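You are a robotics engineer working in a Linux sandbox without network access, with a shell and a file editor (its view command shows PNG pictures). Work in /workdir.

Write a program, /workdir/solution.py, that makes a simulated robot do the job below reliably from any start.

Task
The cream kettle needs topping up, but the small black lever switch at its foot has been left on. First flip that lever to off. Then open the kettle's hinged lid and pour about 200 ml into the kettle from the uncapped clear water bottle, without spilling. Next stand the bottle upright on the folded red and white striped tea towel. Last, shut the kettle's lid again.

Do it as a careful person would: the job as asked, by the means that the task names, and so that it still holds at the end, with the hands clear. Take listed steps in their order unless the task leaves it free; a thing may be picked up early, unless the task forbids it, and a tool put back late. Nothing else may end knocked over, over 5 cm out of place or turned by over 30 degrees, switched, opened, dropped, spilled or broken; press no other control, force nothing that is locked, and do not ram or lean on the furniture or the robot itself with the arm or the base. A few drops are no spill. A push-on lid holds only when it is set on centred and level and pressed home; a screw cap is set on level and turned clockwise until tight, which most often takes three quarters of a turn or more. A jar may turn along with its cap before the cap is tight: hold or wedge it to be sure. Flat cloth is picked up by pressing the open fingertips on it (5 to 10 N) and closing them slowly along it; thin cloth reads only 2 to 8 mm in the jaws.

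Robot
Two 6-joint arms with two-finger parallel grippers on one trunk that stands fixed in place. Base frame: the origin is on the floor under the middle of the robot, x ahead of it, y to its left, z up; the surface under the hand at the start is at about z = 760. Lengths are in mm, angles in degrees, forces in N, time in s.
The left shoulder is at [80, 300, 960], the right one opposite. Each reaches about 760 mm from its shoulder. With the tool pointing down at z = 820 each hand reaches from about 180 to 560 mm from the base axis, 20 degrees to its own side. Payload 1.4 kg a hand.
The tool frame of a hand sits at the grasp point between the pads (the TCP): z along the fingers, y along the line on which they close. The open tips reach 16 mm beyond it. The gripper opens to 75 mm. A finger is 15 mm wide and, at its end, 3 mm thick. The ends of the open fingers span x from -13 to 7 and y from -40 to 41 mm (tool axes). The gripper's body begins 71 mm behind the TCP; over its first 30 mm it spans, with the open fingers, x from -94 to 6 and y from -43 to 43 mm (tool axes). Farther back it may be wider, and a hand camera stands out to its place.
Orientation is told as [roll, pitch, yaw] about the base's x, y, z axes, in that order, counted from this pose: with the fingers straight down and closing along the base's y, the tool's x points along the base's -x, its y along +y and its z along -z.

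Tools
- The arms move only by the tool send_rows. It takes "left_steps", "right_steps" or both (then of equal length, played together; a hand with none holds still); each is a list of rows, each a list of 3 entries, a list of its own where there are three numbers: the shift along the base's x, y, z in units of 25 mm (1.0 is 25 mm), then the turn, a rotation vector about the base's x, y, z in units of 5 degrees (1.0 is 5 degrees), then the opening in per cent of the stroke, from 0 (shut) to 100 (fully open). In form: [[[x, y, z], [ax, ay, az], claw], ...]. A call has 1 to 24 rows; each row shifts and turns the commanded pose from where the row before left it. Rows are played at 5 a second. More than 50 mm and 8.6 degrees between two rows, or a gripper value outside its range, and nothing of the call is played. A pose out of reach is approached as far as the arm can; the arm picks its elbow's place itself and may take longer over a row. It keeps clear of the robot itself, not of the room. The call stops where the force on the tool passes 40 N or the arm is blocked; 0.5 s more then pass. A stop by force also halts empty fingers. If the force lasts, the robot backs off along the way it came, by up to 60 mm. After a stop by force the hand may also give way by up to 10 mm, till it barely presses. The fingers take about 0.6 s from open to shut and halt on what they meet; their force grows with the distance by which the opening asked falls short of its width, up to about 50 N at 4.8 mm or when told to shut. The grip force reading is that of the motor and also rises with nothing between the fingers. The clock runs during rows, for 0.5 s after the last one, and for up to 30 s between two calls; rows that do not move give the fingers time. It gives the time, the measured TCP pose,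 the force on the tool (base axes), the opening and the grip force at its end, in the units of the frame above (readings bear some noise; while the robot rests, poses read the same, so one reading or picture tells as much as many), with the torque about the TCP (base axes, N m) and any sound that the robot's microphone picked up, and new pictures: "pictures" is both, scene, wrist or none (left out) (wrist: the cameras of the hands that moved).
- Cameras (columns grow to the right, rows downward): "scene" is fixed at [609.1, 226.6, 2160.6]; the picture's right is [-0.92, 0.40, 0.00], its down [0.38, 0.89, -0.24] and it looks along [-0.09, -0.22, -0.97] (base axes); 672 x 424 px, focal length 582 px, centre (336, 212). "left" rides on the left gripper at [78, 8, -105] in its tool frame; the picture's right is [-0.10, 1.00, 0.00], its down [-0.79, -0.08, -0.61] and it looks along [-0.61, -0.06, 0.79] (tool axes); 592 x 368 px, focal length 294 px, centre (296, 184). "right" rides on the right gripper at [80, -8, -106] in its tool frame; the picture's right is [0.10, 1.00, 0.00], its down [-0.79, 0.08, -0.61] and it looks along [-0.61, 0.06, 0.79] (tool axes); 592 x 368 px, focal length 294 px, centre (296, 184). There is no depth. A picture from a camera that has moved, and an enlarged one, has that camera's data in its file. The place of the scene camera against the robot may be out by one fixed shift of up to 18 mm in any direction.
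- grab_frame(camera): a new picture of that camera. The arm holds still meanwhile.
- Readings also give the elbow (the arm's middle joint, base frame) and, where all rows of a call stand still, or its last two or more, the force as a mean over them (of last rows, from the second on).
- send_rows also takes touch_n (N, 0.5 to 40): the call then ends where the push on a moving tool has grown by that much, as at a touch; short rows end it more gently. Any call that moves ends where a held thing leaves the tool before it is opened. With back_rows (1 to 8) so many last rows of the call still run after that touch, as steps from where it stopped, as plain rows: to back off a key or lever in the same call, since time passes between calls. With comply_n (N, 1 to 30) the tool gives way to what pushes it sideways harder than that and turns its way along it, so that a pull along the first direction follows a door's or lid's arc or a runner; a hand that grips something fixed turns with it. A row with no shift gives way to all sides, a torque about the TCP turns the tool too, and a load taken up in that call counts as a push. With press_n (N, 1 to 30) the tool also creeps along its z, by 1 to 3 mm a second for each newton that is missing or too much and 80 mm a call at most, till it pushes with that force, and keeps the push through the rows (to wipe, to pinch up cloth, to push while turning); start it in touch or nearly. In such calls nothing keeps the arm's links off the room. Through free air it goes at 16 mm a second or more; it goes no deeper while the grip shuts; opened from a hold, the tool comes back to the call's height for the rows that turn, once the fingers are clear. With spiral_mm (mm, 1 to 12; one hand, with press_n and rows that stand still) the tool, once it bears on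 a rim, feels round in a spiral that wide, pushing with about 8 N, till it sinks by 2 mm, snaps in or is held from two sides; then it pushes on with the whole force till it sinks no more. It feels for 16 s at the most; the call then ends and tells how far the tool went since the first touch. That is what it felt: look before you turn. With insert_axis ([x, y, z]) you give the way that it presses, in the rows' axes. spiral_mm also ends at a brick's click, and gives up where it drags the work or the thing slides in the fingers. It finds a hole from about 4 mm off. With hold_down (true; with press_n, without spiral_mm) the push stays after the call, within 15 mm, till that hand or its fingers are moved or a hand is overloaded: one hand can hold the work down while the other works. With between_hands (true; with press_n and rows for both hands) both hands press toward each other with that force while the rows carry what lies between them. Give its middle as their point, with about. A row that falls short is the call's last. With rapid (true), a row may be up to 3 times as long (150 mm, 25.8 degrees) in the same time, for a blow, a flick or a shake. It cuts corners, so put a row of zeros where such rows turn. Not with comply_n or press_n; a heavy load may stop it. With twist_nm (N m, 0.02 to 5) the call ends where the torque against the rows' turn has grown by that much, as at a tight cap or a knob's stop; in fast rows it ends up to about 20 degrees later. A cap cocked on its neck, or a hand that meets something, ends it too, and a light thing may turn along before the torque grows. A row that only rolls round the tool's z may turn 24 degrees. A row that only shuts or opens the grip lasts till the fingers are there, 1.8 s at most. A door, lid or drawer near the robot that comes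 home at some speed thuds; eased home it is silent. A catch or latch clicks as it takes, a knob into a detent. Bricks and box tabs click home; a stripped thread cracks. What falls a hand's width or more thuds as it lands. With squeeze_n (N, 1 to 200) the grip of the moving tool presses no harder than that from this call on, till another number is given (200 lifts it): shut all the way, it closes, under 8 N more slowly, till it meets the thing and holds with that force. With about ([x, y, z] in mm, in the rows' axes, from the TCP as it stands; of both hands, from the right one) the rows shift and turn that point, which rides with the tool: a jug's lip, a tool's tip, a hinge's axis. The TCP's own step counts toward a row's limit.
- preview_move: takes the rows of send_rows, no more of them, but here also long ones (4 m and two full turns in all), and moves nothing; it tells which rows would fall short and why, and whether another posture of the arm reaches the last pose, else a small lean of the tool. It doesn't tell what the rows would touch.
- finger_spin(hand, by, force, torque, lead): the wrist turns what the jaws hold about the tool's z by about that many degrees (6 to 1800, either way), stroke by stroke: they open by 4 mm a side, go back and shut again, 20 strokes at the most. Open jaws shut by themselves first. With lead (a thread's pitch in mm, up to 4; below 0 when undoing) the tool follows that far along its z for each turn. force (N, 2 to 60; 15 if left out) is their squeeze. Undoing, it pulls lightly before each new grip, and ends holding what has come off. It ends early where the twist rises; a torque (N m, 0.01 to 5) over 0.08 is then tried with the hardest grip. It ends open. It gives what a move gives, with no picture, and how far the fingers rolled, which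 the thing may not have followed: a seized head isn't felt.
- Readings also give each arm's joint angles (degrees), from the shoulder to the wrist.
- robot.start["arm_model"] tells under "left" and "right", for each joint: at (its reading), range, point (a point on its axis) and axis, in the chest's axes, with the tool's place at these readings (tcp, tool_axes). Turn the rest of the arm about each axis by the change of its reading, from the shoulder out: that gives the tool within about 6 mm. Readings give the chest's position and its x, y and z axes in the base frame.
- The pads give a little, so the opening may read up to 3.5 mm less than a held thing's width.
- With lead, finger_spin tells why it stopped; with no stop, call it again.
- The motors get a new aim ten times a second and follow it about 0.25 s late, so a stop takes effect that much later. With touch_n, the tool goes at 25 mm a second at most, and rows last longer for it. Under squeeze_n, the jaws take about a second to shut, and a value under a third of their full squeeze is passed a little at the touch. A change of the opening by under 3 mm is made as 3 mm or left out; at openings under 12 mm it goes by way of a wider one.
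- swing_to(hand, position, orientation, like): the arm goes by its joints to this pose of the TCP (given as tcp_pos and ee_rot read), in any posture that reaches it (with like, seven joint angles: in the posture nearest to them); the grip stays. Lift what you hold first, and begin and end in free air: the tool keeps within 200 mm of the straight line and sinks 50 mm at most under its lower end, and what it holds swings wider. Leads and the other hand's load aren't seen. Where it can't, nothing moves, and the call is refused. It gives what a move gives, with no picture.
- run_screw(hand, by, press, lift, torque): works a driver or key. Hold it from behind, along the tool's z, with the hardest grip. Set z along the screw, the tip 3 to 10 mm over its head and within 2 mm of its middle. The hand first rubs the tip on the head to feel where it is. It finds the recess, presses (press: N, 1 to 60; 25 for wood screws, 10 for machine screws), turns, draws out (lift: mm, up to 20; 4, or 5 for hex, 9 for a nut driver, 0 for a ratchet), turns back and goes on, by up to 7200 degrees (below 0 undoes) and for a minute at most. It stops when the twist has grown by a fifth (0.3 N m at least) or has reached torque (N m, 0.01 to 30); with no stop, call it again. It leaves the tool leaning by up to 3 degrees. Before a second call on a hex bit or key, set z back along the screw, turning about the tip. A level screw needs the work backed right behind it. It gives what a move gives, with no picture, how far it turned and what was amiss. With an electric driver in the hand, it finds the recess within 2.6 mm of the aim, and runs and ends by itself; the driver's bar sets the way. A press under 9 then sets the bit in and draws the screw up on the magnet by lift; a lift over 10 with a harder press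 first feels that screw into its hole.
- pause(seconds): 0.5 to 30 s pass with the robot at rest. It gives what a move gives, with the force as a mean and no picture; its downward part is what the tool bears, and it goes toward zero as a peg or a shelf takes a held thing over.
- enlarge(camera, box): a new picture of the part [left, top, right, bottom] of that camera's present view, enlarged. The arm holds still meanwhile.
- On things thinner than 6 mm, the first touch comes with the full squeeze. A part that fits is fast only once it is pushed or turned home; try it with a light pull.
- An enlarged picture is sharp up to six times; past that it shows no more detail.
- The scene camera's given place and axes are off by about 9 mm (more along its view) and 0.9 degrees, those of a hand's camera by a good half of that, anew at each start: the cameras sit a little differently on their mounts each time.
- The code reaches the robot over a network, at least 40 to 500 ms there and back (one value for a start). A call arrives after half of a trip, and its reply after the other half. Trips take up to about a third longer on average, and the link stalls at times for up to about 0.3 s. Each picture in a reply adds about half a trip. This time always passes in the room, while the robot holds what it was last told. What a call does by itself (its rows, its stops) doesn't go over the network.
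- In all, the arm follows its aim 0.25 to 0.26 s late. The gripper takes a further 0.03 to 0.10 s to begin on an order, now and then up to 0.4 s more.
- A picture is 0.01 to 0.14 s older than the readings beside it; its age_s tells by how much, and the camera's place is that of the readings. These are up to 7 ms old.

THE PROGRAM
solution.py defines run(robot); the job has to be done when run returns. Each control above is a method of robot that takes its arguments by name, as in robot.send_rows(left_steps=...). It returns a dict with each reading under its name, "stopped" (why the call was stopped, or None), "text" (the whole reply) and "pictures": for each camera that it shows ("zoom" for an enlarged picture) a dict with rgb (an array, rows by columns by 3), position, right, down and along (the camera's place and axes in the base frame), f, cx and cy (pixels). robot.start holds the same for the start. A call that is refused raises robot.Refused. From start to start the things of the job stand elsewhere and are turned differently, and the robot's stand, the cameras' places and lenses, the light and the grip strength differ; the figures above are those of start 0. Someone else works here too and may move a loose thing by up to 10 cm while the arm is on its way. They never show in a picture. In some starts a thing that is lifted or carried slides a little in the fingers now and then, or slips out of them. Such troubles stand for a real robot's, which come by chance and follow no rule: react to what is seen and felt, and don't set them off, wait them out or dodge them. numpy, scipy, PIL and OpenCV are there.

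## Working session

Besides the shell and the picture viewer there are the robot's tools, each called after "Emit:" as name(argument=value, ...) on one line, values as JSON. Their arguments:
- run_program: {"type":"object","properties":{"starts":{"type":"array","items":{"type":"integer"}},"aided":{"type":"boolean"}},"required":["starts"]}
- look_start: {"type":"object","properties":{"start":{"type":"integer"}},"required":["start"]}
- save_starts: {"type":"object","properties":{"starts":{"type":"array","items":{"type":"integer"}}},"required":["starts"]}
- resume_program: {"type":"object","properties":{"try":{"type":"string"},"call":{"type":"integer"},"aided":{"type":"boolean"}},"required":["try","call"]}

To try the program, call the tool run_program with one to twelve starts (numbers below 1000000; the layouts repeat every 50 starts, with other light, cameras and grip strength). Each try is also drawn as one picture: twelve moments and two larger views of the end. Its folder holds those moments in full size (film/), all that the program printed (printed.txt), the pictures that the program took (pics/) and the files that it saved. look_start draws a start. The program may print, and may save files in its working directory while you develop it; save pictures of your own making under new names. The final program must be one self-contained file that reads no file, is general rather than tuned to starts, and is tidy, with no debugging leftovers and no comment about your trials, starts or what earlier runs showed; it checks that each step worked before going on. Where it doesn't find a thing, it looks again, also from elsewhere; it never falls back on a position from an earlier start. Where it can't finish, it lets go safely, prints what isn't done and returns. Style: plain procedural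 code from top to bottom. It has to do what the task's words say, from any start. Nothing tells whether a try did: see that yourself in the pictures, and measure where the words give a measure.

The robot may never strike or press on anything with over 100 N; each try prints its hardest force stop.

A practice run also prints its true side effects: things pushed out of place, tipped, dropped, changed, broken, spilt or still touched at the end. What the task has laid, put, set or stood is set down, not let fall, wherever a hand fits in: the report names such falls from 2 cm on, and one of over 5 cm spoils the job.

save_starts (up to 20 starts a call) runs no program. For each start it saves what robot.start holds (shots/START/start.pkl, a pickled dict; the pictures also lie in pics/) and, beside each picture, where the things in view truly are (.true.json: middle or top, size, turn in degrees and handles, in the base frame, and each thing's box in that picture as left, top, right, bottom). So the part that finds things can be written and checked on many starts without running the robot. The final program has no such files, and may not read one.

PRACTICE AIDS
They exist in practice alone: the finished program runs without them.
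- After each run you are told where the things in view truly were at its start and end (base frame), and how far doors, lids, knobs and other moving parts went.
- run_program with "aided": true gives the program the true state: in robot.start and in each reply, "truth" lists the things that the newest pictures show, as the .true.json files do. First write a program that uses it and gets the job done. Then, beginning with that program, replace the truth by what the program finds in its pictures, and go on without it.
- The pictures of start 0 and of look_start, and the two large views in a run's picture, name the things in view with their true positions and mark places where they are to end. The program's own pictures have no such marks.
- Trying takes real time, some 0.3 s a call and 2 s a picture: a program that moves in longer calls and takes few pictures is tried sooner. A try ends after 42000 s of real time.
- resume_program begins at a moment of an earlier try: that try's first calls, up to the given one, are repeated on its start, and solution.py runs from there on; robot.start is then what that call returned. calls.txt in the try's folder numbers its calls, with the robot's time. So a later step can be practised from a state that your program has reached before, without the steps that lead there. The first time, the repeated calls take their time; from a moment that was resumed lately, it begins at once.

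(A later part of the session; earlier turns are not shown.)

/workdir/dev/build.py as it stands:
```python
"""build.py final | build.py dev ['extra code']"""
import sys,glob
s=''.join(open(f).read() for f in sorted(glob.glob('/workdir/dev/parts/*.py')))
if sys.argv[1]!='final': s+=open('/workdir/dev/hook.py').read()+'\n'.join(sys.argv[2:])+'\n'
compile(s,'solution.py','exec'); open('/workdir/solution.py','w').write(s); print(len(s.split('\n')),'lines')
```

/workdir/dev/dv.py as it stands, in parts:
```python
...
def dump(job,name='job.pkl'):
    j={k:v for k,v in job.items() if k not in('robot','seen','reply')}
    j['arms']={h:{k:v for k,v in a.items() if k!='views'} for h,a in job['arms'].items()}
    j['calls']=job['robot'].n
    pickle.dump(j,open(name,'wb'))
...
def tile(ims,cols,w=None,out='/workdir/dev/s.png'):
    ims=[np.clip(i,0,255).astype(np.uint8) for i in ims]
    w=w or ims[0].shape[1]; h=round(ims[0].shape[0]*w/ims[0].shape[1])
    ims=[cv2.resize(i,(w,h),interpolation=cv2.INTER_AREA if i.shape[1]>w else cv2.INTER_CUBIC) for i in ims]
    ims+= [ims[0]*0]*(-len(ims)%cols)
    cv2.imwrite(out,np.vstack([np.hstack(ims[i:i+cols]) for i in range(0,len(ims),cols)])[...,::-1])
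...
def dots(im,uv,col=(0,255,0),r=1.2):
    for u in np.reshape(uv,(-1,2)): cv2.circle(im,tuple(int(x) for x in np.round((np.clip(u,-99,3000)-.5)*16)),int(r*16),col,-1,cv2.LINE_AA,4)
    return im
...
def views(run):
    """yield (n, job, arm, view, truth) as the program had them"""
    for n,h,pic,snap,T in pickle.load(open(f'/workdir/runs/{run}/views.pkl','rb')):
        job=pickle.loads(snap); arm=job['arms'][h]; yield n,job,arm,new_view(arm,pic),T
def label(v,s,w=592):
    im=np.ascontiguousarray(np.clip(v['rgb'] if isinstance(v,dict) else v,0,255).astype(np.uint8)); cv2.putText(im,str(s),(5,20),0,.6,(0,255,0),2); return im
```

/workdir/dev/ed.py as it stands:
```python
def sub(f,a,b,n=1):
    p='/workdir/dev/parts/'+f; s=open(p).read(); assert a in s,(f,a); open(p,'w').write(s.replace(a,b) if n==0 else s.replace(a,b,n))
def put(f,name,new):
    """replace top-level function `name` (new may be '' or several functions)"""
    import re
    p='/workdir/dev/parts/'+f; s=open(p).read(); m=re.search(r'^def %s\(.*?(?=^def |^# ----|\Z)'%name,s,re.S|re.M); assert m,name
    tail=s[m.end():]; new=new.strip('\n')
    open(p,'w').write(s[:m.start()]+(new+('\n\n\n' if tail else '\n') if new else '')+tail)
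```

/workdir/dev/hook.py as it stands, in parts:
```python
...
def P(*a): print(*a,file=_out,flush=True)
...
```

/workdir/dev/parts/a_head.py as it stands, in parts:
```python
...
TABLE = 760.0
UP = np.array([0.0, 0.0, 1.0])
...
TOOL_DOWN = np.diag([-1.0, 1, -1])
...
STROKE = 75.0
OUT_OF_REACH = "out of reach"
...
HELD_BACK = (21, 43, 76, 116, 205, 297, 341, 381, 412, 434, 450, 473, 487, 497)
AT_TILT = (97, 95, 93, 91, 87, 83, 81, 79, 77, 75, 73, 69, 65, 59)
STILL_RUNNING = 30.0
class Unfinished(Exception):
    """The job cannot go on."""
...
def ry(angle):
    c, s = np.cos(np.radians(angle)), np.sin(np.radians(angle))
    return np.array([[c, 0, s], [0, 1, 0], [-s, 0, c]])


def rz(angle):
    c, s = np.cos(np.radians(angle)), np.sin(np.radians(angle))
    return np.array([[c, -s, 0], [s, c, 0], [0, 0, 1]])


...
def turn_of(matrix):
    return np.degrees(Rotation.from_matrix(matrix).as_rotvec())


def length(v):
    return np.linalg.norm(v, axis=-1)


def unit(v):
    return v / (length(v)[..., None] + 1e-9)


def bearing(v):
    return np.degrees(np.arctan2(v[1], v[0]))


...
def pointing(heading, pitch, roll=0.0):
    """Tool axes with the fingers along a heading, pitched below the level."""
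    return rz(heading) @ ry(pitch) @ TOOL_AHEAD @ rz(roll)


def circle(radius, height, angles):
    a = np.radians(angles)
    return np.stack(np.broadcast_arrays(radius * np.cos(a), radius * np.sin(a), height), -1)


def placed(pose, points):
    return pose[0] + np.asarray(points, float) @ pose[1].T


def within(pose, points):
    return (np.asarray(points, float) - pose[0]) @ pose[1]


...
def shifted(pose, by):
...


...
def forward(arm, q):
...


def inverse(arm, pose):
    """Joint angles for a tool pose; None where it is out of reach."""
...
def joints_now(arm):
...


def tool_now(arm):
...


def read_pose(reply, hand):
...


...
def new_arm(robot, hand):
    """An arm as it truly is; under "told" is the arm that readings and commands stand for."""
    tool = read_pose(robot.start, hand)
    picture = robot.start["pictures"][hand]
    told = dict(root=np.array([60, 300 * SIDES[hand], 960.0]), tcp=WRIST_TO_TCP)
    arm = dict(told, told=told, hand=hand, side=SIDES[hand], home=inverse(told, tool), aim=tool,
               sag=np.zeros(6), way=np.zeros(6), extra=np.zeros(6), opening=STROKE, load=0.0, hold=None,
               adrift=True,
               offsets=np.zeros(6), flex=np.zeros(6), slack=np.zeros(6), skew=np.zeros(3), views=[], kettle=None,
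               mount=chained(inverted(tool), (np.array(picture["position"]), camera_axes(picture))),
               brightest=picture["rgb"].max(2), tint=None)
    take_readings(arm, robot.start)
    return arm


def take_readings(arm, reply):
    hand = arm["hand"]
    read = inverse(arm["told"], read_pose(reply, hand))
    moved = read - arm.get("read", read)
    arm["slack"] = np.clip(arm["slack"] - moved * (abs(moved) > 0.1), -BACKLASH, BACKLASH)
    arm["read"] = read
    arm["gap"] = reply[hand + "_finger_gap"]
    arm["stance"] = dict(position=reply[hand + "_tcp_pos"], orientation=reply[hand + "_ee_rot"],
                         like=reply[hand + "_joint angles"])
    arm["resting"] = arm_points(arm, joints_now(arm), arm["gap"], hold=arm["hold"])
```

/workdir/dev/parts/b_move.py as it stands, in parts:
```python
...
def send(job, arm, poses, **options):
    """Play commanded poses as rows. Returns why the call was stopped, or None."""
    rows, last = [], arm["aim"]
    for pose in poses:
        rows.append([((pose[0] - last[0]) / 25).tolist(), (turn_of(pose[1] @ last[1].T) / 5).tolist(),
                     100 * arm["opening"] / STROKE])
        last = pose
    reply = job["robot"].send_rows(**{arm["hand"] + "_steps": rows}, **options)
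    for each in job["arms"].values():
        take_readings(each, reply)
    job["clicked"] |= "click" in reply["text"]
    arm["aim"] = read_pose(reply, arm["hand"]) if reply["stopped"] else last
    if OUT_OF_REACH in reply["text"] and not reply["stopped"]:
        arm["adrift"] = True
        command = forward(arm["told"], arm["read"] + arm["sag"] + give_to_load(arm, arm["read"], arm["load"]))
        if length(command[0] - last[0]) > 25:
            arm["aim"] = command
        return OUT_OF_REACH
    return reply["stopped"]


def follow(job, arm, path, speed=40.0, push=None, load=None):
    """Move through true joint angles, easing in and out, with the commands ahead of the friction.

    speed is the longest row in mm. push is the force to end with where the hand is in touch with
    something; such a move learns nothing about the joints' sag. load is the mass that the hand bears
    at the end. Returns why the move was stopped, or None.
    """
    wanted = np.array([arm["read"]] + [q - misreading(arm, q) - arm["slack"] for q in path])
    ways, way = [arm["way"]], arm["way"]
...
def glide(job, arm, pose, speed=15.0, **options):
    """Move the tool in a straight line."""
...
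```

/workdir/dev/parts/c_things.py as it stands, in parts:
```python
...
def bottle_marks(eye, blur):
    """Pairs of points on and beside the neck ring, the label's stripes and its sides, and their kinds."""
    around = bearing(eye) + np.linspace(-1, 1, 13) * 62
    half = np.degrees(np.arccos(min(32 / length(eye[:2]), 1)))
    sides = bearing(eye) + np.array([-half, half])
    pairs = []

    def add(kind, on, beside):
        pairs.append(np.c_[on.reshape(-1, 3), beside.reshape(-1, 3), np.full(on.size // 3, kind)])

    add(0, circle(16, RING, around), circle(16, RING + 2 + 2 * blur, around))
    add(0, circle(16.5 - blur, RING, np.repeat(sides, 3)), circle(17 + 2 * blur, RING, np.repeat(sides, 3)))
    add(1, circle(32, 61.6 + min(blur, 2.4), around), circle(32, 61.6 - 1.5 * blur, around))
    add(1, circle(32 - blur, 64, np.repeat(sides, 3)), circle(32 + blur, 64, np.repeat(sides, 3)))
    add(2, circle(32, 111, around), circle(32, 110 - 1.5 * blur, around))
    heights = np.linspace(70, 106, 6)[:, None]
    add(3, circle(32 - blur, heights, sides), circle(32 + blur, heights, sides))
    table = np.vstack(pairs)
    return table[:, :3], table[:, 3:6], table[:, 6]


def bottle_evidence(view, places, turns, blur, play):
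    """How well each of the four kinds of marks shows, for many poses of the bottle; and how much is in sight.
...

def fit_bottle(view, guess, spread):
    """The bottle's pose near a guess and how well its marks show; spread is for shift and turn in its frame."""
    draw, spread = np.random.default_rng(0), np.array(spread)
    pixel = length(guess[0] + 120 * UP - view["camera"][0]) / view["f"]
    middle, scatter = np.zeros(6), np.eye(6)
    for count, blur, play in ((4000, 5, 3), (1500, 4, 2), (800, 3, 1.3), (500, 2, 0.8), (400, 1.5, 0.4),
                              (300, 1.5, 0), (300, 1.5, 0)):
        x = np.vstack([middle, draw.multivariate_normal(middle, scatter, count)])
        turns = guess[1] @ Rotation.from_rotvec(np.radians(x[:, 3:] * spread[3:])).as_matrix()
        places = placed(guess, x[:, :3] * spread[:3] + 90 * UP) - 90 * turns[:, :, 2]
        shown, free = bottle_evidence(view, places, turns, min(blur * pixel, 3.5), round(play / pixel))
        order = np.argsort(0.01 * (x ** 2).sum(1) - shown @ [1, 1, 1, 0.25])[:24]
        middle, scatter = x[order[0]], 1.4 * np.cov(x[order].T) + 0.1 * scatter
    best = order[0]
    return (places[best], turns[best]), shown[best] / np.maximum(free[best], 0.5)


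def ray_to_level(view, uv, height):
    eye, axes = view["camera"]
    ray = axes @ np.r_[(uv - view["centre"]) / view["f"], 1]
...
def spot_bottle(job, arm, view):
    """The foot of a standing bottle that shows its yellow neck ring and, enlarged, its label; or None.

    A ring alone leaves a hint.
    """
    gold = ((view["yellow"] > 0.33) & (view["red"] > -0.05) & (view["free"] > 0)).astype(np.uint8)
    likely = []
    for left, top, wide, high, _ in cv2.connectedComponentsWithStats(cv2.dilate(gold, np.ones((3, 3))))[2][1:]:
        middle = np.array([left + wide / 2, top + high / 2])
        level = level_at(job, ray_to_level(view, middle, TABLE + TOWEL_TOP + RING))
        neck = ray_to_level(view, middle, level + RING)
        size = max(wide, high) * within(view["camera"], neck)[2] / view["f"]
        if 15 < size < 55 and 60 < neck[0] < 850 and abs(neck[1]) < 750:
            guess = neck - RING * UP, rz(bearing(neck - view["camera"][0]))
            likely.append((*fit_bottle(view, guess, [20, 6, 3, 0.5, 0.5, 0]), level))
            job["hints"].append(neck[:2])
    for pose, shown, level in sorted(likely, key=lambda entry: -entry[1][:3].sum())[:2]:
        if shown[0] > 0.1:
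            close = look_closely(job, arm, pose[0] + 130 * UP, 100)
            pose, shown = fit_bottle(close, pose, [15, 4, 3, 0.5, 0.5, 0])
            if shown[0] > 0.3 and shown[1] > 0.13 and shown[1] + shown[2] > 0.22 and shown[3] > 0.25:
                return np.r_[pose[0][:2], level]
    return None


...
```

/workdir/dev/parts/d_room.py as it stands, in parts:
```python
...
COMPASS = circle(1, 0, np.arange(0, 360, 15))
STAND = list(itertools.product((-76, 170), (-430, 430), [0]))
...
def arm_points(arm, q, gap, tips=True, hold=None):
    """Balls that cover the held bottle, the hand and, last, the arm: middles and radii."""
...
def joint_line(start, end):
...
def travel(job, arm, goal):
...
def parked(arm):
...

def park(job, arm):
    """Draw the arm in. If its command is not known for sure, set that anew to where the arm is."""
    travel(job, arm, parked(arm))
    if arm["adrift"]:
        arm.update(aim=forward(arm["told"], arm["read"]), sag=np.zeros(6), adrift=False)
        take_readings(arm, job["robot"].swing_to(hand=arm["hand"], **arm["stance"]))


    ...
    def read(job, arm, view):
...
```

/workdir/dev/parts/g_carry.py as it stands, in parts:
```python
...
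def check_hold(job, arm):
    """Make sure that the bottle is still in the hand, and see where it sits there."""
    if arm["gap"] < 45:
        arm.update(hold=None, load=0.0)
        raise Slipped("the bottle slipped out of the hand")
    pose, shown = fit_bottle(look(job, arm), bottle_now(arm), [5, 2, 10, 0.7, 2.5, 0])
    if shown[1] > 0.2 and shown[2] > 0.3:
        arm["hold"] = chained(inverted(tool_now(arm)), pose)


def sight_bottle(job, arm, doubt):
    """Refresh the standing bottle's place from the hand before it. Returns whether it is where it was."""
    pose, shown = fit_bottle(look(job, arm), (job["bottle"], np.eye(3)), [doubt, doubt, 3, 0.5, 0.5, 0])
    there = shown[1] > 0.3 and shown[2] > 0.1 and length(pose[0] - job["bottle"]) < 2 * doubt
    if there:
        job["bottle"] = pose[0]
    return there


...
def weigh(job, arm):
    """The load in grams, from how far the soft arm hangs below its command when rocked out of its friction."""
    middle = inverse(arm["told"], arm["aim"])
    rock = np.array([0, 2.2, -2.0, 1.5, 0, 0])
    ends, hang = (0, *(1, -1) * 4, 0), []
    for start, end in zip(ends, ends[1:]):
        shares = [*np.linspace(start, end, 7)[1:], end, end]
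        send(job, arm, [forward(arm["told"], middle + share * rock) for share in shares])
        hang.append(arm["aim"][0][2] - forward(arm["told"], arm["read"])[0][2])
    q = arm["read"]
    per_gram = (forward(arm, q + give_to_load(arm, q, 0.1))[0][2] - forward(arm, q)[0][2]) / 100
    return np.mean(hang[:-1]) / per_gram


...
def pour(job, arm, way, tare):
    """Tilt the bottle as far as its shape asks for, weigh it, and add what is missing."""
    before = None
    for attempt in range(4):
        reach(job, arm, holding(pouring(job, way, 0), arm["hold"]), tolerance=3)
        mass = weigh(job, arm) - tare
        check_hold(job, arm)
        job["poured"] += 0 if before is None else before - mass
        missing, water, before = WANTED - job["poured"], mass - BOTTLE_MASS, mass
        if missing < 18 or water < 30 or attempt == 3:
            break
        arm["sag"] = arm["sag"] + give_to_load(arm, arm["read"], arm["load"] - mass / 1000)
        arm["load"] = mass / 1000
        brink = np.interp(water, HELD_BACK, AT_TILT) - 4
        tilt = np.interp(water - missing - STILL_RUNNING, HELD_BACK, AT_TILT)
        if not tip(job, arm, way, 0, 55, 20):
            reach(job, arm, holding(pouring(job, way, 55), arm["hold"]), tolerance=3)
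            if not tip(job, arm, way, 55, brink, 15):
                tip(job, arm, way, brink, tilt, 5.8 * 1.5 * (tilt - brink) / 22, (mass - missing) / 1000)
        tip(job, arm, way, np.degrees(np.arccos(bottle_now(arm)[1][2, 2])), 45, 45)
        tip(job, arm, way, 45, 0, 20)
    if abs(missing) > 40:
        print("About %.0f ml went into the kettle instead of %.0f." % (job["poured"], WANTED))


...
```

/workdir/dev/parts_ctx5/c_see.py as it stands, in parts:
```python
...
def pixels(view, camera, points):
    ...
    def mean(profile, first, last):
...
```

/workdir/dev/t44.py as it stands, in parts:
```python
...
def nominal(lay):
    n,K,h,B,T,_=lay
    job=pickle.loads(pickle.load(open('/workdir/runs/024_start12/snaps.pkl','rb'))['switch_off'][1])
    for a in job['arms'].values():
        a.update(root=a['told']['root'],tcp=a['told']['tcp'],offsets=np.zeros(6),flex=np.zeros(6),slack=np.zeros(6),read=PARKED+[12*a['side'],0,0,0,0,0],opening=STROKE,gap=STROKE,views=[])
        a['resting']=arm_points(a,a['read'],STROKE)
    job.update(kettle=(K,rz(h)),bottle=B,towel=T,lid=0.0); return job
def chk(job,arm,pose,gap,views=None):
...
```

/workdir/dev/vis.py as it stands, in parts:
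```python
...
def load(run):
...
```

```bash
cd /workdir/dev && export OMP_NUM_THREADS=1 && python3 - <<'E'
from ed import *
sub('c_things.py',"min(blur * pixel, 3.5)","np.clip(blur * pixel, 1, 3.5)")
E
cat > t55.py <<'E'
# standing bottle: near views (sight_bottle) and zoom views (spot_bottle)
from dv import *
np.set_printoptions(precision=2)
rng=np.random.default_rng(0); R=[]
for run in sys.argv[2:]:
    prev=None
    for n,job,arm,v,T in views(run):
        b=T.get('water bottle')
        if b is None or arm['hold'] is not None or b['tilt']>3: prev=v; continue
        foot=np.array(b['centre'])-106.5*UP; c=within(v['camera'],foot+90*UP); uv=pixels(v,v['camera'],foot+90*UP)
        inside=c[2]>0 and 0<uv[0]<2*v['centre'][0] and 0<uv[1]<2*v['centre'][1]
        if v['f']<330 and inside and length(c)<235 and job['bottle'] is not None:
          for k in range(3):
            p,sh=fit_bottle(v,(foot+[2,5,4]+np.r_[rng.normal(size=2)*6,0],np.eye(3)),[12,12,3,.5,.5,0])
            R.append(('N',run[4:],n,p[0]-foot,sh))
        elif v['f']>330 and prev is not None:
            ray=v['camera'][1]@np.r_[(np.array(v['rgb'].shape[1::-1])/2-v['centre'])/v['f'],1]; e=v['camera'][0]; t=(TABLE+130-e[2])/ray[2]; aim=e+t*ray
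            k=job['kettle'][0] if job['kettle'] is not None else np.zeros(3)
            d=foot+130*UP-e; off=length(d-unit(ray)*(d@unit(ray)))
            if off<40:
                p,sh=fit_bottle(v,(foot+np.r_[rng.normal(size=2)*6,0],rz(bearing(foot-e))),[15,4,3,.5,.5,0]); R.append(('Z',run[4:],n,p[0]-foot,sh))
            elif t>0 and length((aim-k)[:2])>200:
                p,sh=fit_bottle(v,(aim-130*UP,rz(bearing(aim-e))),[15,4,3,.5,.5,0]); R.append(('X',run[4:],n,p[0]-foot,sh))
        prev=v
pickle.dump(R,open(sys.argv[1],'wb'))
E
cat > t55b.py <<'E'
import pickle,numpy as np
np.set_printoptions(precision=2,suppress=True)
R=pickle.load(open('/tmp/r1.pkl','rb'))+pickle.load(open('/tmp/r2.pkl','rb'))
for k in 'NZ':
    S=np.array([r[4] for r in R if r[0]==k]); E=np.array([r[3] for r in R if r[0]==k]); print(k,len(S),'min',S.min(0),'p10',np.percentile(S,10,0),'sum12 min',(S[:,1]+S[:,2]).min(),'err',E.mean(0),E.std(0))
    for r in R:
        if r[0]==k and np.linalg.norm(r[3]-E.mean(0))>12: print('  ',r[1],r[2],r[3].round(),r[4])
X=[r for r in R if r[0]=='X' and r[4][0]>.2]; X.sort(key=lambda r:-r[4][1]-r[4][2])
for r in X[:5]: print('X',r[1],r[2],r[3].round(),r[4])
E
(python3 t55.py /tmp/r1.pkl 025_start4 025_start37 025_start47 025_start43 025_start15 & python3 t55.py /tmp/r2.pkl 025_start20 025_start21 024_start12 024_start26 025_start42; wait); python3 t55b.py
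```

```text
N 105 min [-0.01  0.29  0.21  0.13] p10 [0.   0.39 0.32 0.47] sum12 min 0.66074955 err [2.18 6.62 3.91] [3.74 5.62 2.12]
   start26 189 [16. 32.  5.] [0.   0.52 0.24 0.6 ]
   start26 193 [10. 25.  4.] [0.   0.47 0.21 0.56]
   start26 193 [10. 25.  4.] [0.   0.47 0.21 0.56]
   start26 226 [14. 31.  5.] [0.   0.51 0.24 0.59]
Z 76 min [0.59 0.02 0.18 0.22] p10 [0.65 0.07 0.35 0.5 ] sum12 min 0.22776967 err [0.55 1.38 4.2 ] [4.11 2.65 1.89]
X start4 287 [35. 28. -9.] [0.24 0.16 0.03 0.38]
X start4 288 [ 35.  29. -10.] [0.25 0.13 0.03 0.39]
X start20 348 [ 71. -38. -10.] [0.42 0.01 0.04 0.09]
X start21 258 [-53.   1. -21.] [0.46 0.01 0.04 0.04]
X start4 37 [-89. -69.   3.] [ 0.68 -0.    0.05  0.09]
```

```bash
cd /workdir/dev && export OMP_NUM_THREADS=1 && cat > t54.py <<'E'
from dv import *
np.set_printoptions(precision=2)
ims=[]
for run,ns in [('024_start26',(189,171))]:
    for n,job,arm,v,T in views(run):
        if n not in ns: continue
        foot=np.array(T['water bottle']['centre'])-106.5*UP
        if n==189:
            g0,s0=fit_bottle(v,(foot+[3,9,4],np.eye(3)),[3,3,3,.5,.5,0]); p,sh=fit_bottle(v,(foot+[15,31,5],np.eye(3)),[3,3,3,.5,.5,0])
        else: g0,s0=p,sh=fit_bottle(v,(foot,np.eye(3)),[5,5,3,.5,.5,0])
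        im=label(v,n); im=cv2.resize(im,None,fx=2,fy=2)
        for pose,col in((g0,(255,0,0)),(p,(0,255,0))):
            on,be,k=bottle_marks(within(pose,v['camera'][0]),1)
            dots(im,2*pixels(v,v['camera'],placed(pose,on)),col,1.5)
        print(n,s0,g0[0]-foot,sh)
        ims.append(im)
tile(ims,1,1000)
E
python3 t54.py
```

```text
171 [0.64 0.15 0.33 0.56] [2.76 1.08 3.19] [0.64 0.15 0.33 0.56]
189 [0.03 0.47 0.36 0.84] [5.16 9.85 4.39] [0.   0.37 0.23 0.56]
```

View /workdir/dev/s.png

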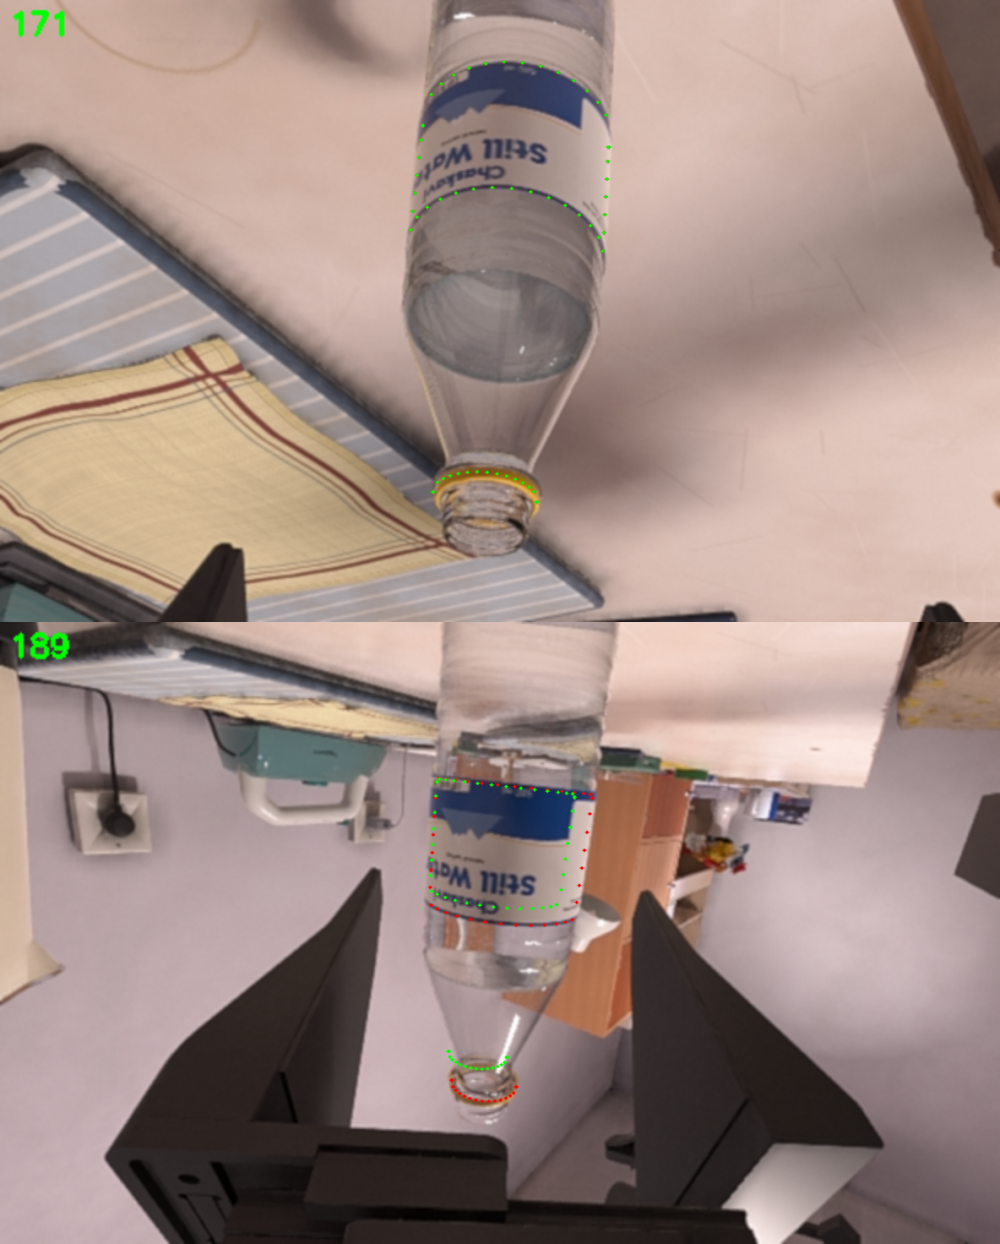

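```bash
cd /workdir/dev && export OMP_NUM_THREADS=1 && python3 - <<'E'
from ed import *
put('c_things.py','fit_bottle','''
def fit_bottle(view, guess, spread):
    """The bottle's pose near a guess and how well its marks show; spread is for shift and turn in its frame."""
    draw, spread, found = np.random.default_rng(0), np.array(spread), []
    pixel = length(guess[0] + 120 * UP - view["camera"][0]) / view["f"]
    for width in (0.4, 1, 1):
        middle, scatter = np.zeros(6), width ** 2 * np.eye(6)
        for count, blur, play in ((3000, 5, 3), (1000, 4, 2), (600, 3, 1.3), (400, 2, 0.8), (300, 1.5, 0.4),
                                  (300, 1.5, 0), (200, 1.5, 0)):
            x = np.vstack([middle, draw.multivariate_normal(middle, scatter, count)])
            turns = guess[1] @ Rotation.from_rotvec(np.radians(x[:, 3:] * spread[3:])).as_matrix()
            places = placed(guess, x[:, :3] * spread[:3] + 90 * UP) - 90 * turns[:, :, 2]
            shown, free = bottle_evidence(view, places, turns, np.clip(blur * pixel, 1, 3.5), round(play / pixel))
            cost = 0.01 * (x ** 2).sum(1) - shown @ [1, 1, 1, 0.25]
            best, *close = np.argsort(cost)[:24]
            middle, scatter = x[best], 1.4 * np.cov(x[close].T) + 0.1 * scatter
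        found.append((cost[best], (places[best], turns[best]), shown[best] / np.maximum(free[best], 0.5)))
    return min(found, key=lambda entry: entry[0])[1:]
''')
sub('c_things.py',"if shown[0] > 0.3 and shown[1] > 0.13 and shown[1] + shown[2] > 0.22 and shown[3] > 0.25:","if shown[0] > 0.35 and shown[1] + shown[2] > 0.15 and shown[3] > 0.12:")
sub('g_carry.py',"there = shown[1] > 0.3 and shown[2] > 0.1 and","there = shown[1] > 0.2 and shown[2] > 0.22 and")
E
time (python3 t55.py /tmp/r1.pkl 025_start4 025_start37 025_start47 025_start43 025_start15 & python3 t55.py /tmp/r2.pkl 025_start20 025_start21 024_start12 024_start26 025_start42; wait); python3 t55b.py; time python3 t53.py new "[5,2,10,0.7,2.5,0]"
```

```text
N 105 min [-0.01  0.3   0.22  0.12] p10 [0.   0.38 0.33 0.46] sum12 min 0.66624296 err [2.06 6.24 3.92] [3.34 4.55 2.12]
   start26 193 [10. 26.  5.] [0.   0.45 0.23 0.57]
   start26 193 [10. 26.  4.] [0.   0.47 0.22 0.57]
Z 76 min [0.58 0.02 0.19 0.22] p10 [0.64 0.07 0.34 0.52] sum12 min 0.23921774 err [0.47 1.23 4.25] [4.11 2.64 1.91]
X start4 288 [ 35.  28. -11.] [0.24 0.15 0.06 0.35]
X start4 287 [ 35.  28. -11.] [0.25 0.15 0.03 0.42]
X start21 258 [-53.   7. -18.] [0.45 0.   0.05 0.04]
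X start20 348 [ 71. -38. -10.] [0.42 0.01 0.04 0.1 ]
X start4 37 [-84. -66.   2.] [0.69 0.   0.04 0.15]
['new', '[5,2,10,0.7,2.5,0]'] sd mean [0.86 0.56 0.61 0.19 1.25] max [6.41 2.48 2.42 0.46 4.  ] accepted 0.9926470588235294
real	0m49.702s
user	1m15.959s
sys	0m10.168s

real	0m35.372s
user	0m32.048s
sys	0m2.629s
```

```bash
cd /workdir/dev && export OMP_NUM_THREADS=1 && python3 - <<'E'
from ed import *
sub('c_things.py',"add(2, circle(32, 111, around), circle(32, 110 - 1.5 * blur, around))","add(2, circle(32, 111, around), circle(32, np.resize([110 - 1.5 * blur, 114 + blur], 13), around))")
E
time (python3 t55.py /tmp/r1.pkl 025_start4 025_start37 025_start47 025_start43 025_start15 & python3 t55.py /tmp/r2.pkl 025_start20 025_start21 024_start12 024_start26 025_start42; wait); python3 t55b.py; time python3 t53.py new "[5,2,10,0.7,2.5,0]"
```

```text
N 105 min [-0.01  0.31  0.22  0.12] p10 [0.   0.38 0.28 0.47] sum12 min 0.64514726 err [1.81 5.87 3.87] [3.1  3.57 2.13]
Z 76 min [0.59 0.02 0.16 0.23] p10 [0.64 0.08 0.35 0.54] sum12 min 0.24082693 err [0.63 1.48 4.14] [4.03 2.68 1.87]
X start4 287 [ 37.  31. -13.] [0.24 0.1  0.05 0.44]
X start4 288 [ 36.  31. -13.] [0.24 0.1  0.04 0.49]
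X start20 348 [ 72. -38. -10.] [0.41 0.01 0.05 0.1 ]
X start47 311 [ 73. -53. -16.] [0.42 0.01 0.05 0.08]
X start21 258 [-61.  10. -16.] [0.43 0.   0.05 0.08]
['new', '[5,2,10,0.7,2.5,0]'] sd mean [0.69 0.58 0.6  0.2  1.25] max [6.54 2.22 1.61 0.57 3.59] accepted 0.9926470588235294
real	0m49.109s
user	1m16.025s
sys	0m10.359s

real	0m33.918s
user	0m31.905s
sys	0m2.286s
```

```bash
cd /workdir/dev && export OMP_NUM_THREADS=1 && python3 - <<'E'
from ed import *
sub('g_carry.py',"there = shown[1] > 0.2 and shown[2] > 0.22 and","there = shown[1] > 0.2 and shown[2] > 0.15 and")
sub('g_carry.py',"if shown[1] > 0.2 and shown[2] > 0.3:","if shown[1] > 0.2 and shown[2] > 0.22:")
put('d_room.py','park','''
def park(job, arm):
    travel(job, arm, parked(arm))
''')
sub('b_move.py','def follow(job, arm, path','''def confirm_aim(job, arm):
    """After rows that fell short the command is not known exactly: give it anew as a whole."""
    if arm["adrift"]:
        angles = Rotation.from_matrix(arm["aim"][1] @ TOOL_DOWN).as_euler("xyz", degrees=True)
        take_readings(arm, job["robot"].swing_to(hand=arm["hand"], position=arm["aim"][0].tolist(),
                                                 orientation=angles.tolist(), like=arm["posture"]))
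        arm["adrift"] = False


def follow(job, arm, path''')
sub('a_head.py','''    arm["stance"] = dict(position=reply[hand + "_tcp_pos"], orientation=reply[hand + "_ee_rot"],
                         like=reply[hand + "_joint angles"])
''','''    arm["posture"] = reply[hand + "_joint angles"]
''')
E
cat > x_swing.txt <<'E'
def survey(job):
    arm=job['arms']['left']
    def show(tag):
        now=forward(arm['told'],arm['read']); P(tag,'aim-read',arm['aim'][0]-now[0],turn_of(arm['aim'][1]@now[1].T),'t',job['robot'].t,arm['adrift'])
    place,axes=tool_now(arm); glide(job,arm,(place+130*UP,ry(-15)@axes),40); park(job,arm)
    q=inverse(arm,(np.array([430,200,1050.]),pointing(-30,12)))
    follow(job,arm,joint_line(joints_now(arm),q)); show('there'); weigh(job,arm); show('w')
    confirm_aim(job,arm); show('confirmed'); P(job['robot'].log[-1][2]['text']); weigh(job,arm); show('w')
    arm['adrift']=True; confirm_aim(job,arm); show('confirmed'); weigh(job,arm); show('w')
    a0=arm['aim']
    send(job,arm,[shifted(a0,np.array([30.*k,0,10*k])) for k in range(1,16)]); show('far'); P(job['robot'].log[-1][2]['text'][-400:])
    follow(job,arm,joint_line(joints_now(arm),q)); show('back'); weigh(job,arm); show('w')
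    confirm_aim(job,arm); show('confirmed'); weigh(job,arm); show('w')
    raise Unfinished('test')
def let_go(job): pass
E
python3 build.py dev "$(cat x_swing.txt)"
```

```text
1740 lines
```

Emit:
run_program(starts=[0])

```text
start 0: the program ran to its end; ended at 119 s after 53 calls; force stops 0; side effects: none; picture: runs/026_start0/film.png
truly, at the start (base frame, mm): kettle switch middle [604.0, -165.0, 789.0], turned to 14.0 degrees (shut 0.0, open 14.0); kettle lid middle [701.0, -113.0, 975.0], turned to -0.0 degrees (shut 0.0, open 82.0); water bottle middle [534.0, 203.0, 866.0], turned 98.0 degrees; kettle middle [700.0, -141.0, 874.0], turned -90.0 degrees; folded tea towel middle [405.0, -193.0, 768.0], turned -27.0 degrees; lid middle [450.0, -350.0, 766.0], turned -90.0 degrees; lid middle [400.0, -500.0, 913.0], turned -90.0 degrees; coffee jar middle [400.0, -500.0, 841.0], turned -90.0 degrees; dial middle [530.0, -450.0, 808.0], turned to 0.0 degrees (shut 0.0, open 355.0); kitchen timer middle [530.0, -450.0, 777.0], turned -90.0 degrees; teaspoon middle [590.0, -220.0, 767.0], turned -78.0 degrees; sponge middle [640.0, -510.0, 776.0]; kettle base middle [700.0, -110.0, 771.0], turned -90.0 degrees; mobile phone middle [625.0, 575.0, 765.0], turned 76.0 degrees; table ironing board middle [765.0, 250.0, 768.0], turned -90.0 degrees; creased handkerchief middle [768.0, 247.0, 777.0], its own corners [[626.0, 385.0, 778.0], [628.0, 126.0, 780.0], [893.0, 120.0, 777.0], [891.0, 379.0, 781.0]], 100% lying open
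truly, at the end (base frame, mm): kettle switch middle [604.0, -165.0, 789.0], turned to 14.0 degrees (shut 0.0, open 14.0); kettle lid middle [701.0, -113.0, 975.0], turned to -0.0 degrees (shut 0.0, open 82.0); water bottle middle [534.0, 203.0, 866.0], turned 98.0 degrees; kettle middle [700.0, -141.0, 874.0], turned -90.0 degrees; folded tea towel middle [405.0, -193.0, 768.0], turned -27.0 degrees; lid middle [450.0, -350.0, 766.0], turned -90.0 degrees; lid middle [400.0, -500.0, 913.0], turned -90.0 degrees; coffee jar middle [400.0, -500.0, 841.0], turned -90.0 degrees; dial middle [530.0, -450.0, 808.0], turned to 0.0 degrees (shut 0.0, open 355.0); kitchen timer middle [530.0, -450.0, 777.0], turned -90.0 degrees; teaspoon middle [590.0, -220.0, 767.0], turned -78.0 degrees; sponge middle [640.0, -510.0, 776.0]; kettle base middle [700.0, -110.0, 771.0], turned -90.0 degrees; spray bottle trigger middle [764.0, -474.0, 985.0], turned to -0.0 degrees (shut 0.0, open 20.0); spray bottle middle [770.0, -510.0, 895.0], turned -80.0 degrees; creased handkerchief middle [768.0, 247.0, 777.0], its own corners [[626.0, 385.0, 778.0], [628.0, 126.0, 780.0], [893.0, 120.0, 777.0], [891.0, 379.0, 781.0]], 100% lying open
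truly, parts that move: kettle switch turns from 0 (shut) to 14 (open) degrees: 14 at the start, 14 to 14 on the way, 14 at the end; kettle lid turns from 0 (shut) to 82 (open) degrees: -0 at the start, -0 to -0 on the way, -0 at the end; dial turns from 0 (shut) to 355 (open) degrees: 0 at the start, 0 to 0 on the way, 0 at the end; spray bottle trigger turns from 0 (shut) to 20 (open) degrees: -0 at the start, -0 to -0 on the way, -0 at the end
Stopped: test. Not done: find the kettle, the bottle and the towel; flip the lever off; open the lid; pour the water; stand the bottle on the towel; shut the lid.
```

```bash
cd /workdir/dev && cut -c1-420 ../runs/026_start0/out.txt | head -70
```

```text
there aim-read [-1.3 -2.4  0.9] [ 0.1 -0.7 -0.8] t 7.9 True
  3- 12    28 weigh 15
w aim-read [ 1.8 -0.   2.9] [-0.  -0.3 -0. ] t 28.4 True
confirmed aim-read [1.9 0.1 2.9] [-0.  -0.3 -0. ] t 29.3 False
t: 29.3
left_tcp_pos: [426.0, 198.5, 1050.2]
left_ee_rot: [2.0, -78.1, -32.5]
left_ft_force: [-2.9, 0.5, -1.7]
left_wrist_torque: [-0.01, 0.0, 0.05]
left_finger_gap: 74.9
left_finger_force: 0.0
left_joint angles: [5.8, -22.9, 0.0, 140.2, -14.3, 65.9, -5.8]
left_elbow: [-22.1, 308.1, 1202.9]
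right_tcp_pos: [396.2, -297.4, 883.9]
right_ee_rot: [0.4, 0.2, 0.5]
right_ft_force: [-0.4, -0.3, -0.7]
right_wrist_torque: [0.01, -0.03, -0.01]
right_finger_gap: 74.9
right_finger_force: 0.1
right_joint angles: [0.3, 26.8, 0.0, 93.4, 59.9, 89.6, -0.3]
right_elbow: [199.0, -298.9, 1196.0]
chest position: [0.2, -0.1, 959.8]
chest axes: [[1.0, 0.0, 0.0], [0.0, 1.0, 0.0], [0.0, 0.0, 1.0]]
 13- 22    50 weigh 9
w aim-read [ 1.3 -0.2  1.3] [0.  0.  0.1] t 49.8 False
confirmed aim-read [1.4 0.3 1.3] [0.  0.  0.2] t 50.7 False
 23- 32    71 weigh 18
w aim-read [ 1.5 -0.   1.7] [-0.1 -0.1 -0.1] t 71.2 False
   ! 33 send_rows None ['left hand out of reach, approached as far as the arm can: row 10 (row 10: the arm is stretched; short by 12.0 mm and 0.0 degrees)']
far aim-read [ 0.2 -1.1  0.5] [ 0.  -0.2 -0.2] t 73.9 True
_ee_rot: [0.4, 0.2, 0.5]
right_ft_force: [0.3, 0.2, 0.2]
right_wrist_torque: [-0.01, 0.0, 0.01]
right_finger_gap: 74.9
right_finger_force: 0.0
right_joint angles: [0.3, 26.8, 0.0, 93.4, 59.9, 89.6, -0.3]
right_elbow: [199.0, -298.9, 1196.0]
left joints allow a turn about the tool's z of: [110.0, 0.0]
chest position: [0.2, -0.1, 959.8]
chest axes: [[1.0, 0.0, 0.0], [0.0, 1.0, 0.0], [0.0, 0.0, 1.0]]
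back aim-read [-3.8 -1.7  9.1] [-0.3 -1.6  0.1] t 77.4 True
 34- 43    98 weigh 118
w aim-read [-1.  -1.9 10.3] [-0.2 -1.4  0.1] t 97.9 True
confirmed aim-read [ 0.3 -1.1  6.2] [-0.2 -0.9  0.1] t 98.8 False
 44- 53   119 weigh 14
w aim-read [0.8 0.4 2.9] [ 0.  -0.2  0.1] t 119.3 False
calls 53 real 97 cpu 1
```

```bash
cd /workdir/dev && export OMP_NUM_THREADS=1 && python3 - <<'E'
from ed import *
sub('a_head.py',"""opening=STROKE, load=0.0, hold=None,
               adrift=True,
               offsets=np.zeros(6), flex=np.zeros(6), slack=np.zeros(6), skew=np.zeros(3), views=[], kettle=None,""","""opening=STROKE, load=0.0, hold=None,
               offsets=np.zeros(6), flex=np.zeros(6), slack=np.zeros(6), skew=np.zeros(3), views=[], kettle=None,""")
sub('a_head.py','home=inverse(told, tool), aim=tool,','home=inverse(told, tool), aim=tool, adrift=False,')
sub('b_move.py','''    if OUT_OF_REACH in reply["text"] and not reply["stopped"]:
        arm["adrift"] = True
''','''    arm["adrift"] |= bool(reply["stopped"]) or OUT_OF_REACH in reply["text"]
    if OUT_OF_REACH in reply["text"] and not reply["stopped"]:
''')
sub('b_move.py','After rows that fell short the command','After rows that were stopped or fell short the command')
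sub('g_carry.py','''    middle = inverse(arm["told"], arm["aim"])
    rock''','''    confirm_aim(job, arm)
    middle = inverse(arm["told"], arm["aim"])
    rock''')
sub('g_carry.py','''        tilt = np.interp(water - missing - STILL_RUNNING, HELD_BACK, AT_TILT)
''','''        fell_short = min(0.55 * missing, 25) if attempt else 0
        tilt = np.interp(water - missing - fell_short - STILL_RUNNING, HELD_BACK, AT_TILT)
''')
sub('g_carry.py','if missing < 18 or water','if missing < 20 or water')
E
python3 - <<'E'
s=open('/workdir/dev/t44.py').read()
s=s.replace("""        a['resting']=arm_points(a,a['read'],STROKE)
    job.update(kettle=(K,rz(h)),bottle=B,towel=T,lid=0.0); return job""","""    st=pickle.load(open(f'/workdir/shots/{n}/start.pkl','rb'))
    pts=[]
    for hd,a in job['arms'].items():
        a['home']=inverse(a['told'],read_pose(st,hd)); a['adrift']=False; pts.append(arm_points(a,a['home'],STROKE)[0])
        a['read']=parked(a); a['resting']=arm_points(a,a['read'],STROKE)
    job['extent']=(np.vstack([STAND]+pts)@COMPASS.T).max(0)
    job.update(kettle=(K,rz(h)),bottle=B,towel=T,lid=0.0,hints=[]); return job""")
open('/workdir/dev/t44.py','w').write(s)
E
ls /workdir/shots | head -3; ls /workdir/shots | wc -l
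(timeout 570 python3 t44.py 0 2 > /tmp/f0.txt 2>&1 & timeout 570 python3 t44.py 1 2 > /tmp/f1.txt 2>&1; wait); cat /tmp/f0.txt /tmp/f1.txt | sort -n | cut -c1-190
```

```text
0
1
10
56
 0 | H r20 v96 c35 l1 m35 0s | K r-80 v96 c9 l2 m9 0s | B r r17 [292, 90, 75] v35 c28 l2 m27 2s | S r-85 v26 c9 l2 m9 0s
 1 | H r20 v96 c35 l1 m35 0s | K r-80 v96 c9 l2 m9 0s | B r r17 [303, 60, 60] v83 c33 l1 m33 0s | S r-80 v31 c9 l2 m9 0s
 2 | H r20 v82 c18 l1 m18 0s | K r-80 v82 c9 l2 m9 0s | B r r17 [303, 60, 60] v80 c33 l1 m33 0s | S r-80 v35 c9 l2 m9 0s
 3 | H l20 v56 c35 l2 m35 0s | K l-85 v56 c9 l2 m9 0s | B FAIL | S l-85 v28 c9 l2 m9 0s
 4 | H r20 v82 c35 l1 m35 0s | K r-80 v82 c9 l2 m9 0s | B l r17 [281, 90, 75] v20 c28 l3 m28 2s | S r-80 v16 c9 l3 m9 0s
 5 | H r20 v102 c35 l1 m35 0s | K r-80 v102 c9 l2 m9 0s | B r r17 [303, 60, 60] v88 c33 l1 m33 0s | S r-80 v36 c9 l2 m9 0s
 6 | H r20 v94 c35 l1 m35 0s | K r-80 v94 c9 l2 m9 0s | B r r17 [314, 60, 60] v70 c33 l1 m33 0s | S r-80 v28 c9 l2 m9 0s
 7 | H r20 v77 c35 l1 m35 0s | K r-80 v77 c9 l2 m9 0s | B r r17 [303, 90, 75] v84 c33 l1 m33 0s | S r-80 v25 c9 l2 m9 0s
 8 | H r20 v71 c35 l1 m35 0s | K r-80 v71 c9 l2 m9 0s | B r r17 [303, 90, 75] v73 c33 l1 m33 0s | S r-80 v27 c9 l2 m9 0s
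 9 | H r20 v86 c35 l1 m35 0s | K r-80 v86 c9 l2 m9 0s | B r r17 [303, 60, 60] v83 c25 l1 m25 0s | S r-80 v30 c9 l2 m9 0s
10 | H r20 v85 c35 l1 m35 0s | K r-80 v85 c9 l2 m9 0s | B r r17 [303, 60, 60] v64 c22 l1 m22 0s | S r-80 v27 c9 l2 m9 0s
11 | H r20 v86 c35 l1 m35 0s | K r-80 v86 c9 l2 m9 0s | B r r17 [303, 90, 75] v73 c33 l1 m33 0s | S r-80 v23 c9 l2 m9 0s
12 | H r20 v70 c35 l1 m35 0s | K r-80 v70 c9 l2 m9 0s | B l r17 [281, 90, 75] v36 c28 l3 m28 4s | S r-80 v19 c9 l2 m9 0s
13 | H r20 v82 c18 l1 m18 0s | K r-80 v82 c9 l2 m9 0s | B r r17 [303, 60, 60] v75 c33 l1 m33 0s | S r-80 v36 c9 l2 m9 2s
14 | H r20 v89 c35 l1 m35 0s | K r-80 v89 c9 l2 m9 0s | B r r17 [314, 60, 60] v93 c33 l1 m33 0s | S r-80 v34 c9 l3 m9 0s
15 | H r20 v88 c35 l1 m35 0s | K r-80 v88 c9 l2 m9 0s | B l r17 [248, 75, 75] v19 c28 l3 m28 3s | S r-80 v31 c9 l2 m9 2s
16 | H r20 v71 c35 l1 m35 0s | K r-80 v71 c9 l2 m9 0s | B l r17 [281, 90, 75] v17 c28 l2 m26 2s | S r-80 v19 c9 l3 m9 0s
17 | H r20 v72 c35 l1 m35 0s | K FAIL | B l r14 [403, -90, 75] v4 c19 l2 m19 1s | S FAIL
18 | H r20 v89 c35 l1 m35 0s | K r-80 v89 c9 l2 m9 0s | B r r17 [314, 60, 60] v84 c33 l1 m33 0s | S r-80 v33 c9 l3 m9 0s
19 | H r20 v90 c35 l1 m35 0s | K r-80 v90 c9 l2 m9 0s | B l r17 [248, 75, 75] v18 c28 l2 m28 2s | S r-85 v30 c9 l3 m9 1s
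20 | H r20 v101 c35 l1 m35 0s | K r-80 v101 c9 l2 m9 0s | B r r17 [292, 90, 75] v53 c33 l1 m33 0s | S r-80 v29 c9 l2 m9 0s
21 | H r20 v72 c35 l1 m35 0s | K r-80 v72 c9 l2 m9 0s | B r r11 [303, 90, 75] v49 c33 l1 m33 0s | S r-80 v26 c9 l2 m9 0s
22 | H r20 v72 c15 l1 m15 0s | K r-80 v72 c9 l2 m9 0s | B r r17 [314, 60, 60] v63 c33 l1 m33 0s | S r-80 v33 c9 l3 m9 0s
23 | H r20 v71 c18 l1 m18 0s | K r-80 v71 c9 l2 m9 0s | B r r17 [303, 90, 75] v83 c33 l1 m33 0s | S r-80 v32 c9 l2 m9 0s
24 | H r20 v67 c35 l1 m35 0s | K r-80 v67 c9 l2 m9 0s | B r r17 [303, 90, 75] v55 c33 l1 m33 0s | S r-80 v21 c9 l2 m9 0s
25 | H r20 v88 c35 l1 m35 0s | K r-80 v88 c9 l2 m9 0s | B r r17 [303, 60, 60] v58 c33 l1 m33 0s | S r-80 v30 c9 l2 m9 0s
26 | H r20 v89 c35 l1 m35 0s | K r-80 v89 c9 l2 m9 0s | B r r17 [303, 60, 60] v69 c33 l1 m33 0s | S r-80 v32 c9 l2 m9 0s
27 | H r20 v68 c35 l1 m35 0s | K r-80 v68 c9 l2 m9 0s | B r r17 [303, 90, 75] v61 c33 l1 m33 0s | S r-80 v19 c9 l3 m9 1s
28 | H r20 v97 c35 l1 m35 0s | K r-80 v97 c9 l2 m9 0s | B r r17 [303, 60, 60] v91 c33 l1 m33 0s | S r-80 v29 c9 l2 m9 0s
29 | H r20 v84 c35 l1 m35 0s | K r-80 v84 c9 l2 m9 0s | B r r17 [314, 60, 60] v67 c33 l1 m33 0s | S r-80 v32 c9 l2 m9 0s
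30 | H r20 v104 c35 l1 m35 0s | K r-80 v104 c9 l2 m9 0s | B r r17 [292, 90, 75] v71 c33 l1 m33 0s | S r-80 v26 c9 l2 m9 0s
31 | H r20 v74 c35 l1 m35 0s | K r-80 v74 c9 l2 m9 0s | B l r17 [281, 90, 75] v25 c28 l3 m28 3s | S r-80 v20 c9 l3 m9 1s
32 | H r30 v72 c29 l1 m29 0s | K FAIL | B l r17 [414, -90, 75] v18 c28 l3 m28 2s | S FAIL
33 | H r20 v69 c35 l1 m35 0s | K r-80 v69 c9 l2 m9 0s | B l r17 [281, 90, 75] v21 c33 l3 m33 2s | S r-80 v22 c9 l3 m9 0s
34 | H r20 v87 c35 l1 m35 0s | K r-80 v87 c9 l2 m9 0s | B r r17 [303, 60, 60] v77 c33 l1 m33 0s | S r-80 v31 c9 l2 m9 2s
35 | H r20 v81 c18 l2 m18 0s | K r-80 v81 c9 l2 m9 0s | B r r17 [292, 90, 75] v82 c33 l1 m33 0s | S r-80 v37 c9 l2 m9 0s
36 | H r20 v110 c35 l1 m35 0s | K r-80 v110 c9 l2 m9 0s | B r r17 [292, 90, 75] v82 c33 l1 m33 0s | S r-80 v34 c9 l2 m9 0s
37 | H r20 v75 c35 l1 m35 0s | K r-80 v75 c9 l2 m9 0s | B r r17 [303, 60, 60] v64 c20 l2 m20 0s | S r-80 v29 c9 l2 m9 3s
38 | H r20 v97 c35 l1 m35 0s | K r-80 v97 c9 l2 m9 0s | B r r17 [314, 60, 60] v85 c33 l1 m33 0s | S r-80 v30 c9 l2 m9 0s
39 | H r20 v83 c35 l1 m35 0s | K r-80 v83 c9 l2 m9 0s | B r r17 [303, 60, 60] v81 c33 l1 m33 0s | S r-80 v36 c9 l2 m9 0s
40 | H r20 v97 c35 l1 m35 0s | K r-80 v97 c9 l2 m9 0s | B r r17 [314, 60, 60] v78 c33 l1 m33 0s | S r-80 v36 c9 l3 m9 0s
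41 | H r20 v76 c35 l1 m35 0s | K r-80 v76 c9 l2 m9 0s | B l r17 [259, 75, 75] v15 c28 l2 m27 2s | S r-80 v31 c9 l2 m9 2s
42 | H r20 v59 c17 l1 m17 0s | K r-80 v59 c9 l2 m9 0s | B r r17 [314, 60, 60] v52 c33 l1 m33 0s | S r-80 v34 c9 l3 m9 0s
43 | H r20 v80 c35 l1 m35 0s | K r-80 v80 c9 l2 m9 0s | B r r17 [303, 60, 60] v70 c33 l1 m33 0s | S r-80 v27 c9 l3 m9 1s
44 | H r30 v80 c35 l1 m35 0s | K FAIL | B l r17 [414, -90, 75] v17 c28 l3 m28 2s | S FAIL
45 | H r30 v68 c35 l1 m35 0s | K FAIL | B l r17 [414, -90, 75] v30 c28 l3 m28 5s | S FAIL
46 | H r20 v85 c35 l1 m35 0s | K r-80 v85 c9 l2 m9 0s | B r r11 [303, 90, 75] v44 c33 l1 m33 0s | S r-80 v23 c9 l2 m9 0s
47 | H r20 v79 c35 l1 m35 0s | K r-80 v79 c9 l2 m9 0s | B r r17 [303, 60, 60] v82 c33 l1 m33 0s | S r-80 v34 c9 l2 m9 0s
48 | H r20 v85 c35 l1 m35 0s | K r-80 v85 c9 l2 m9 0s | B r r17 [303, 90, 75] v79 c33 l1 m33 0s | S r-80 v22 c9 l2 m9 0s
49 | H r20 v80 c35 l1 m35 0s | K r-80 v80 c9 l2 m9 0s | B r r17 [303, 60, 60] v86 c33 l1 m33 0s | S r-80 v29 c9 l2 m9 2s
```

```bash
cd /workdir/dev && rm -rf parts_ctx6 && cp -r parts parts_ctx6 && python3 build.py dev
```

```text
1727 lines
```

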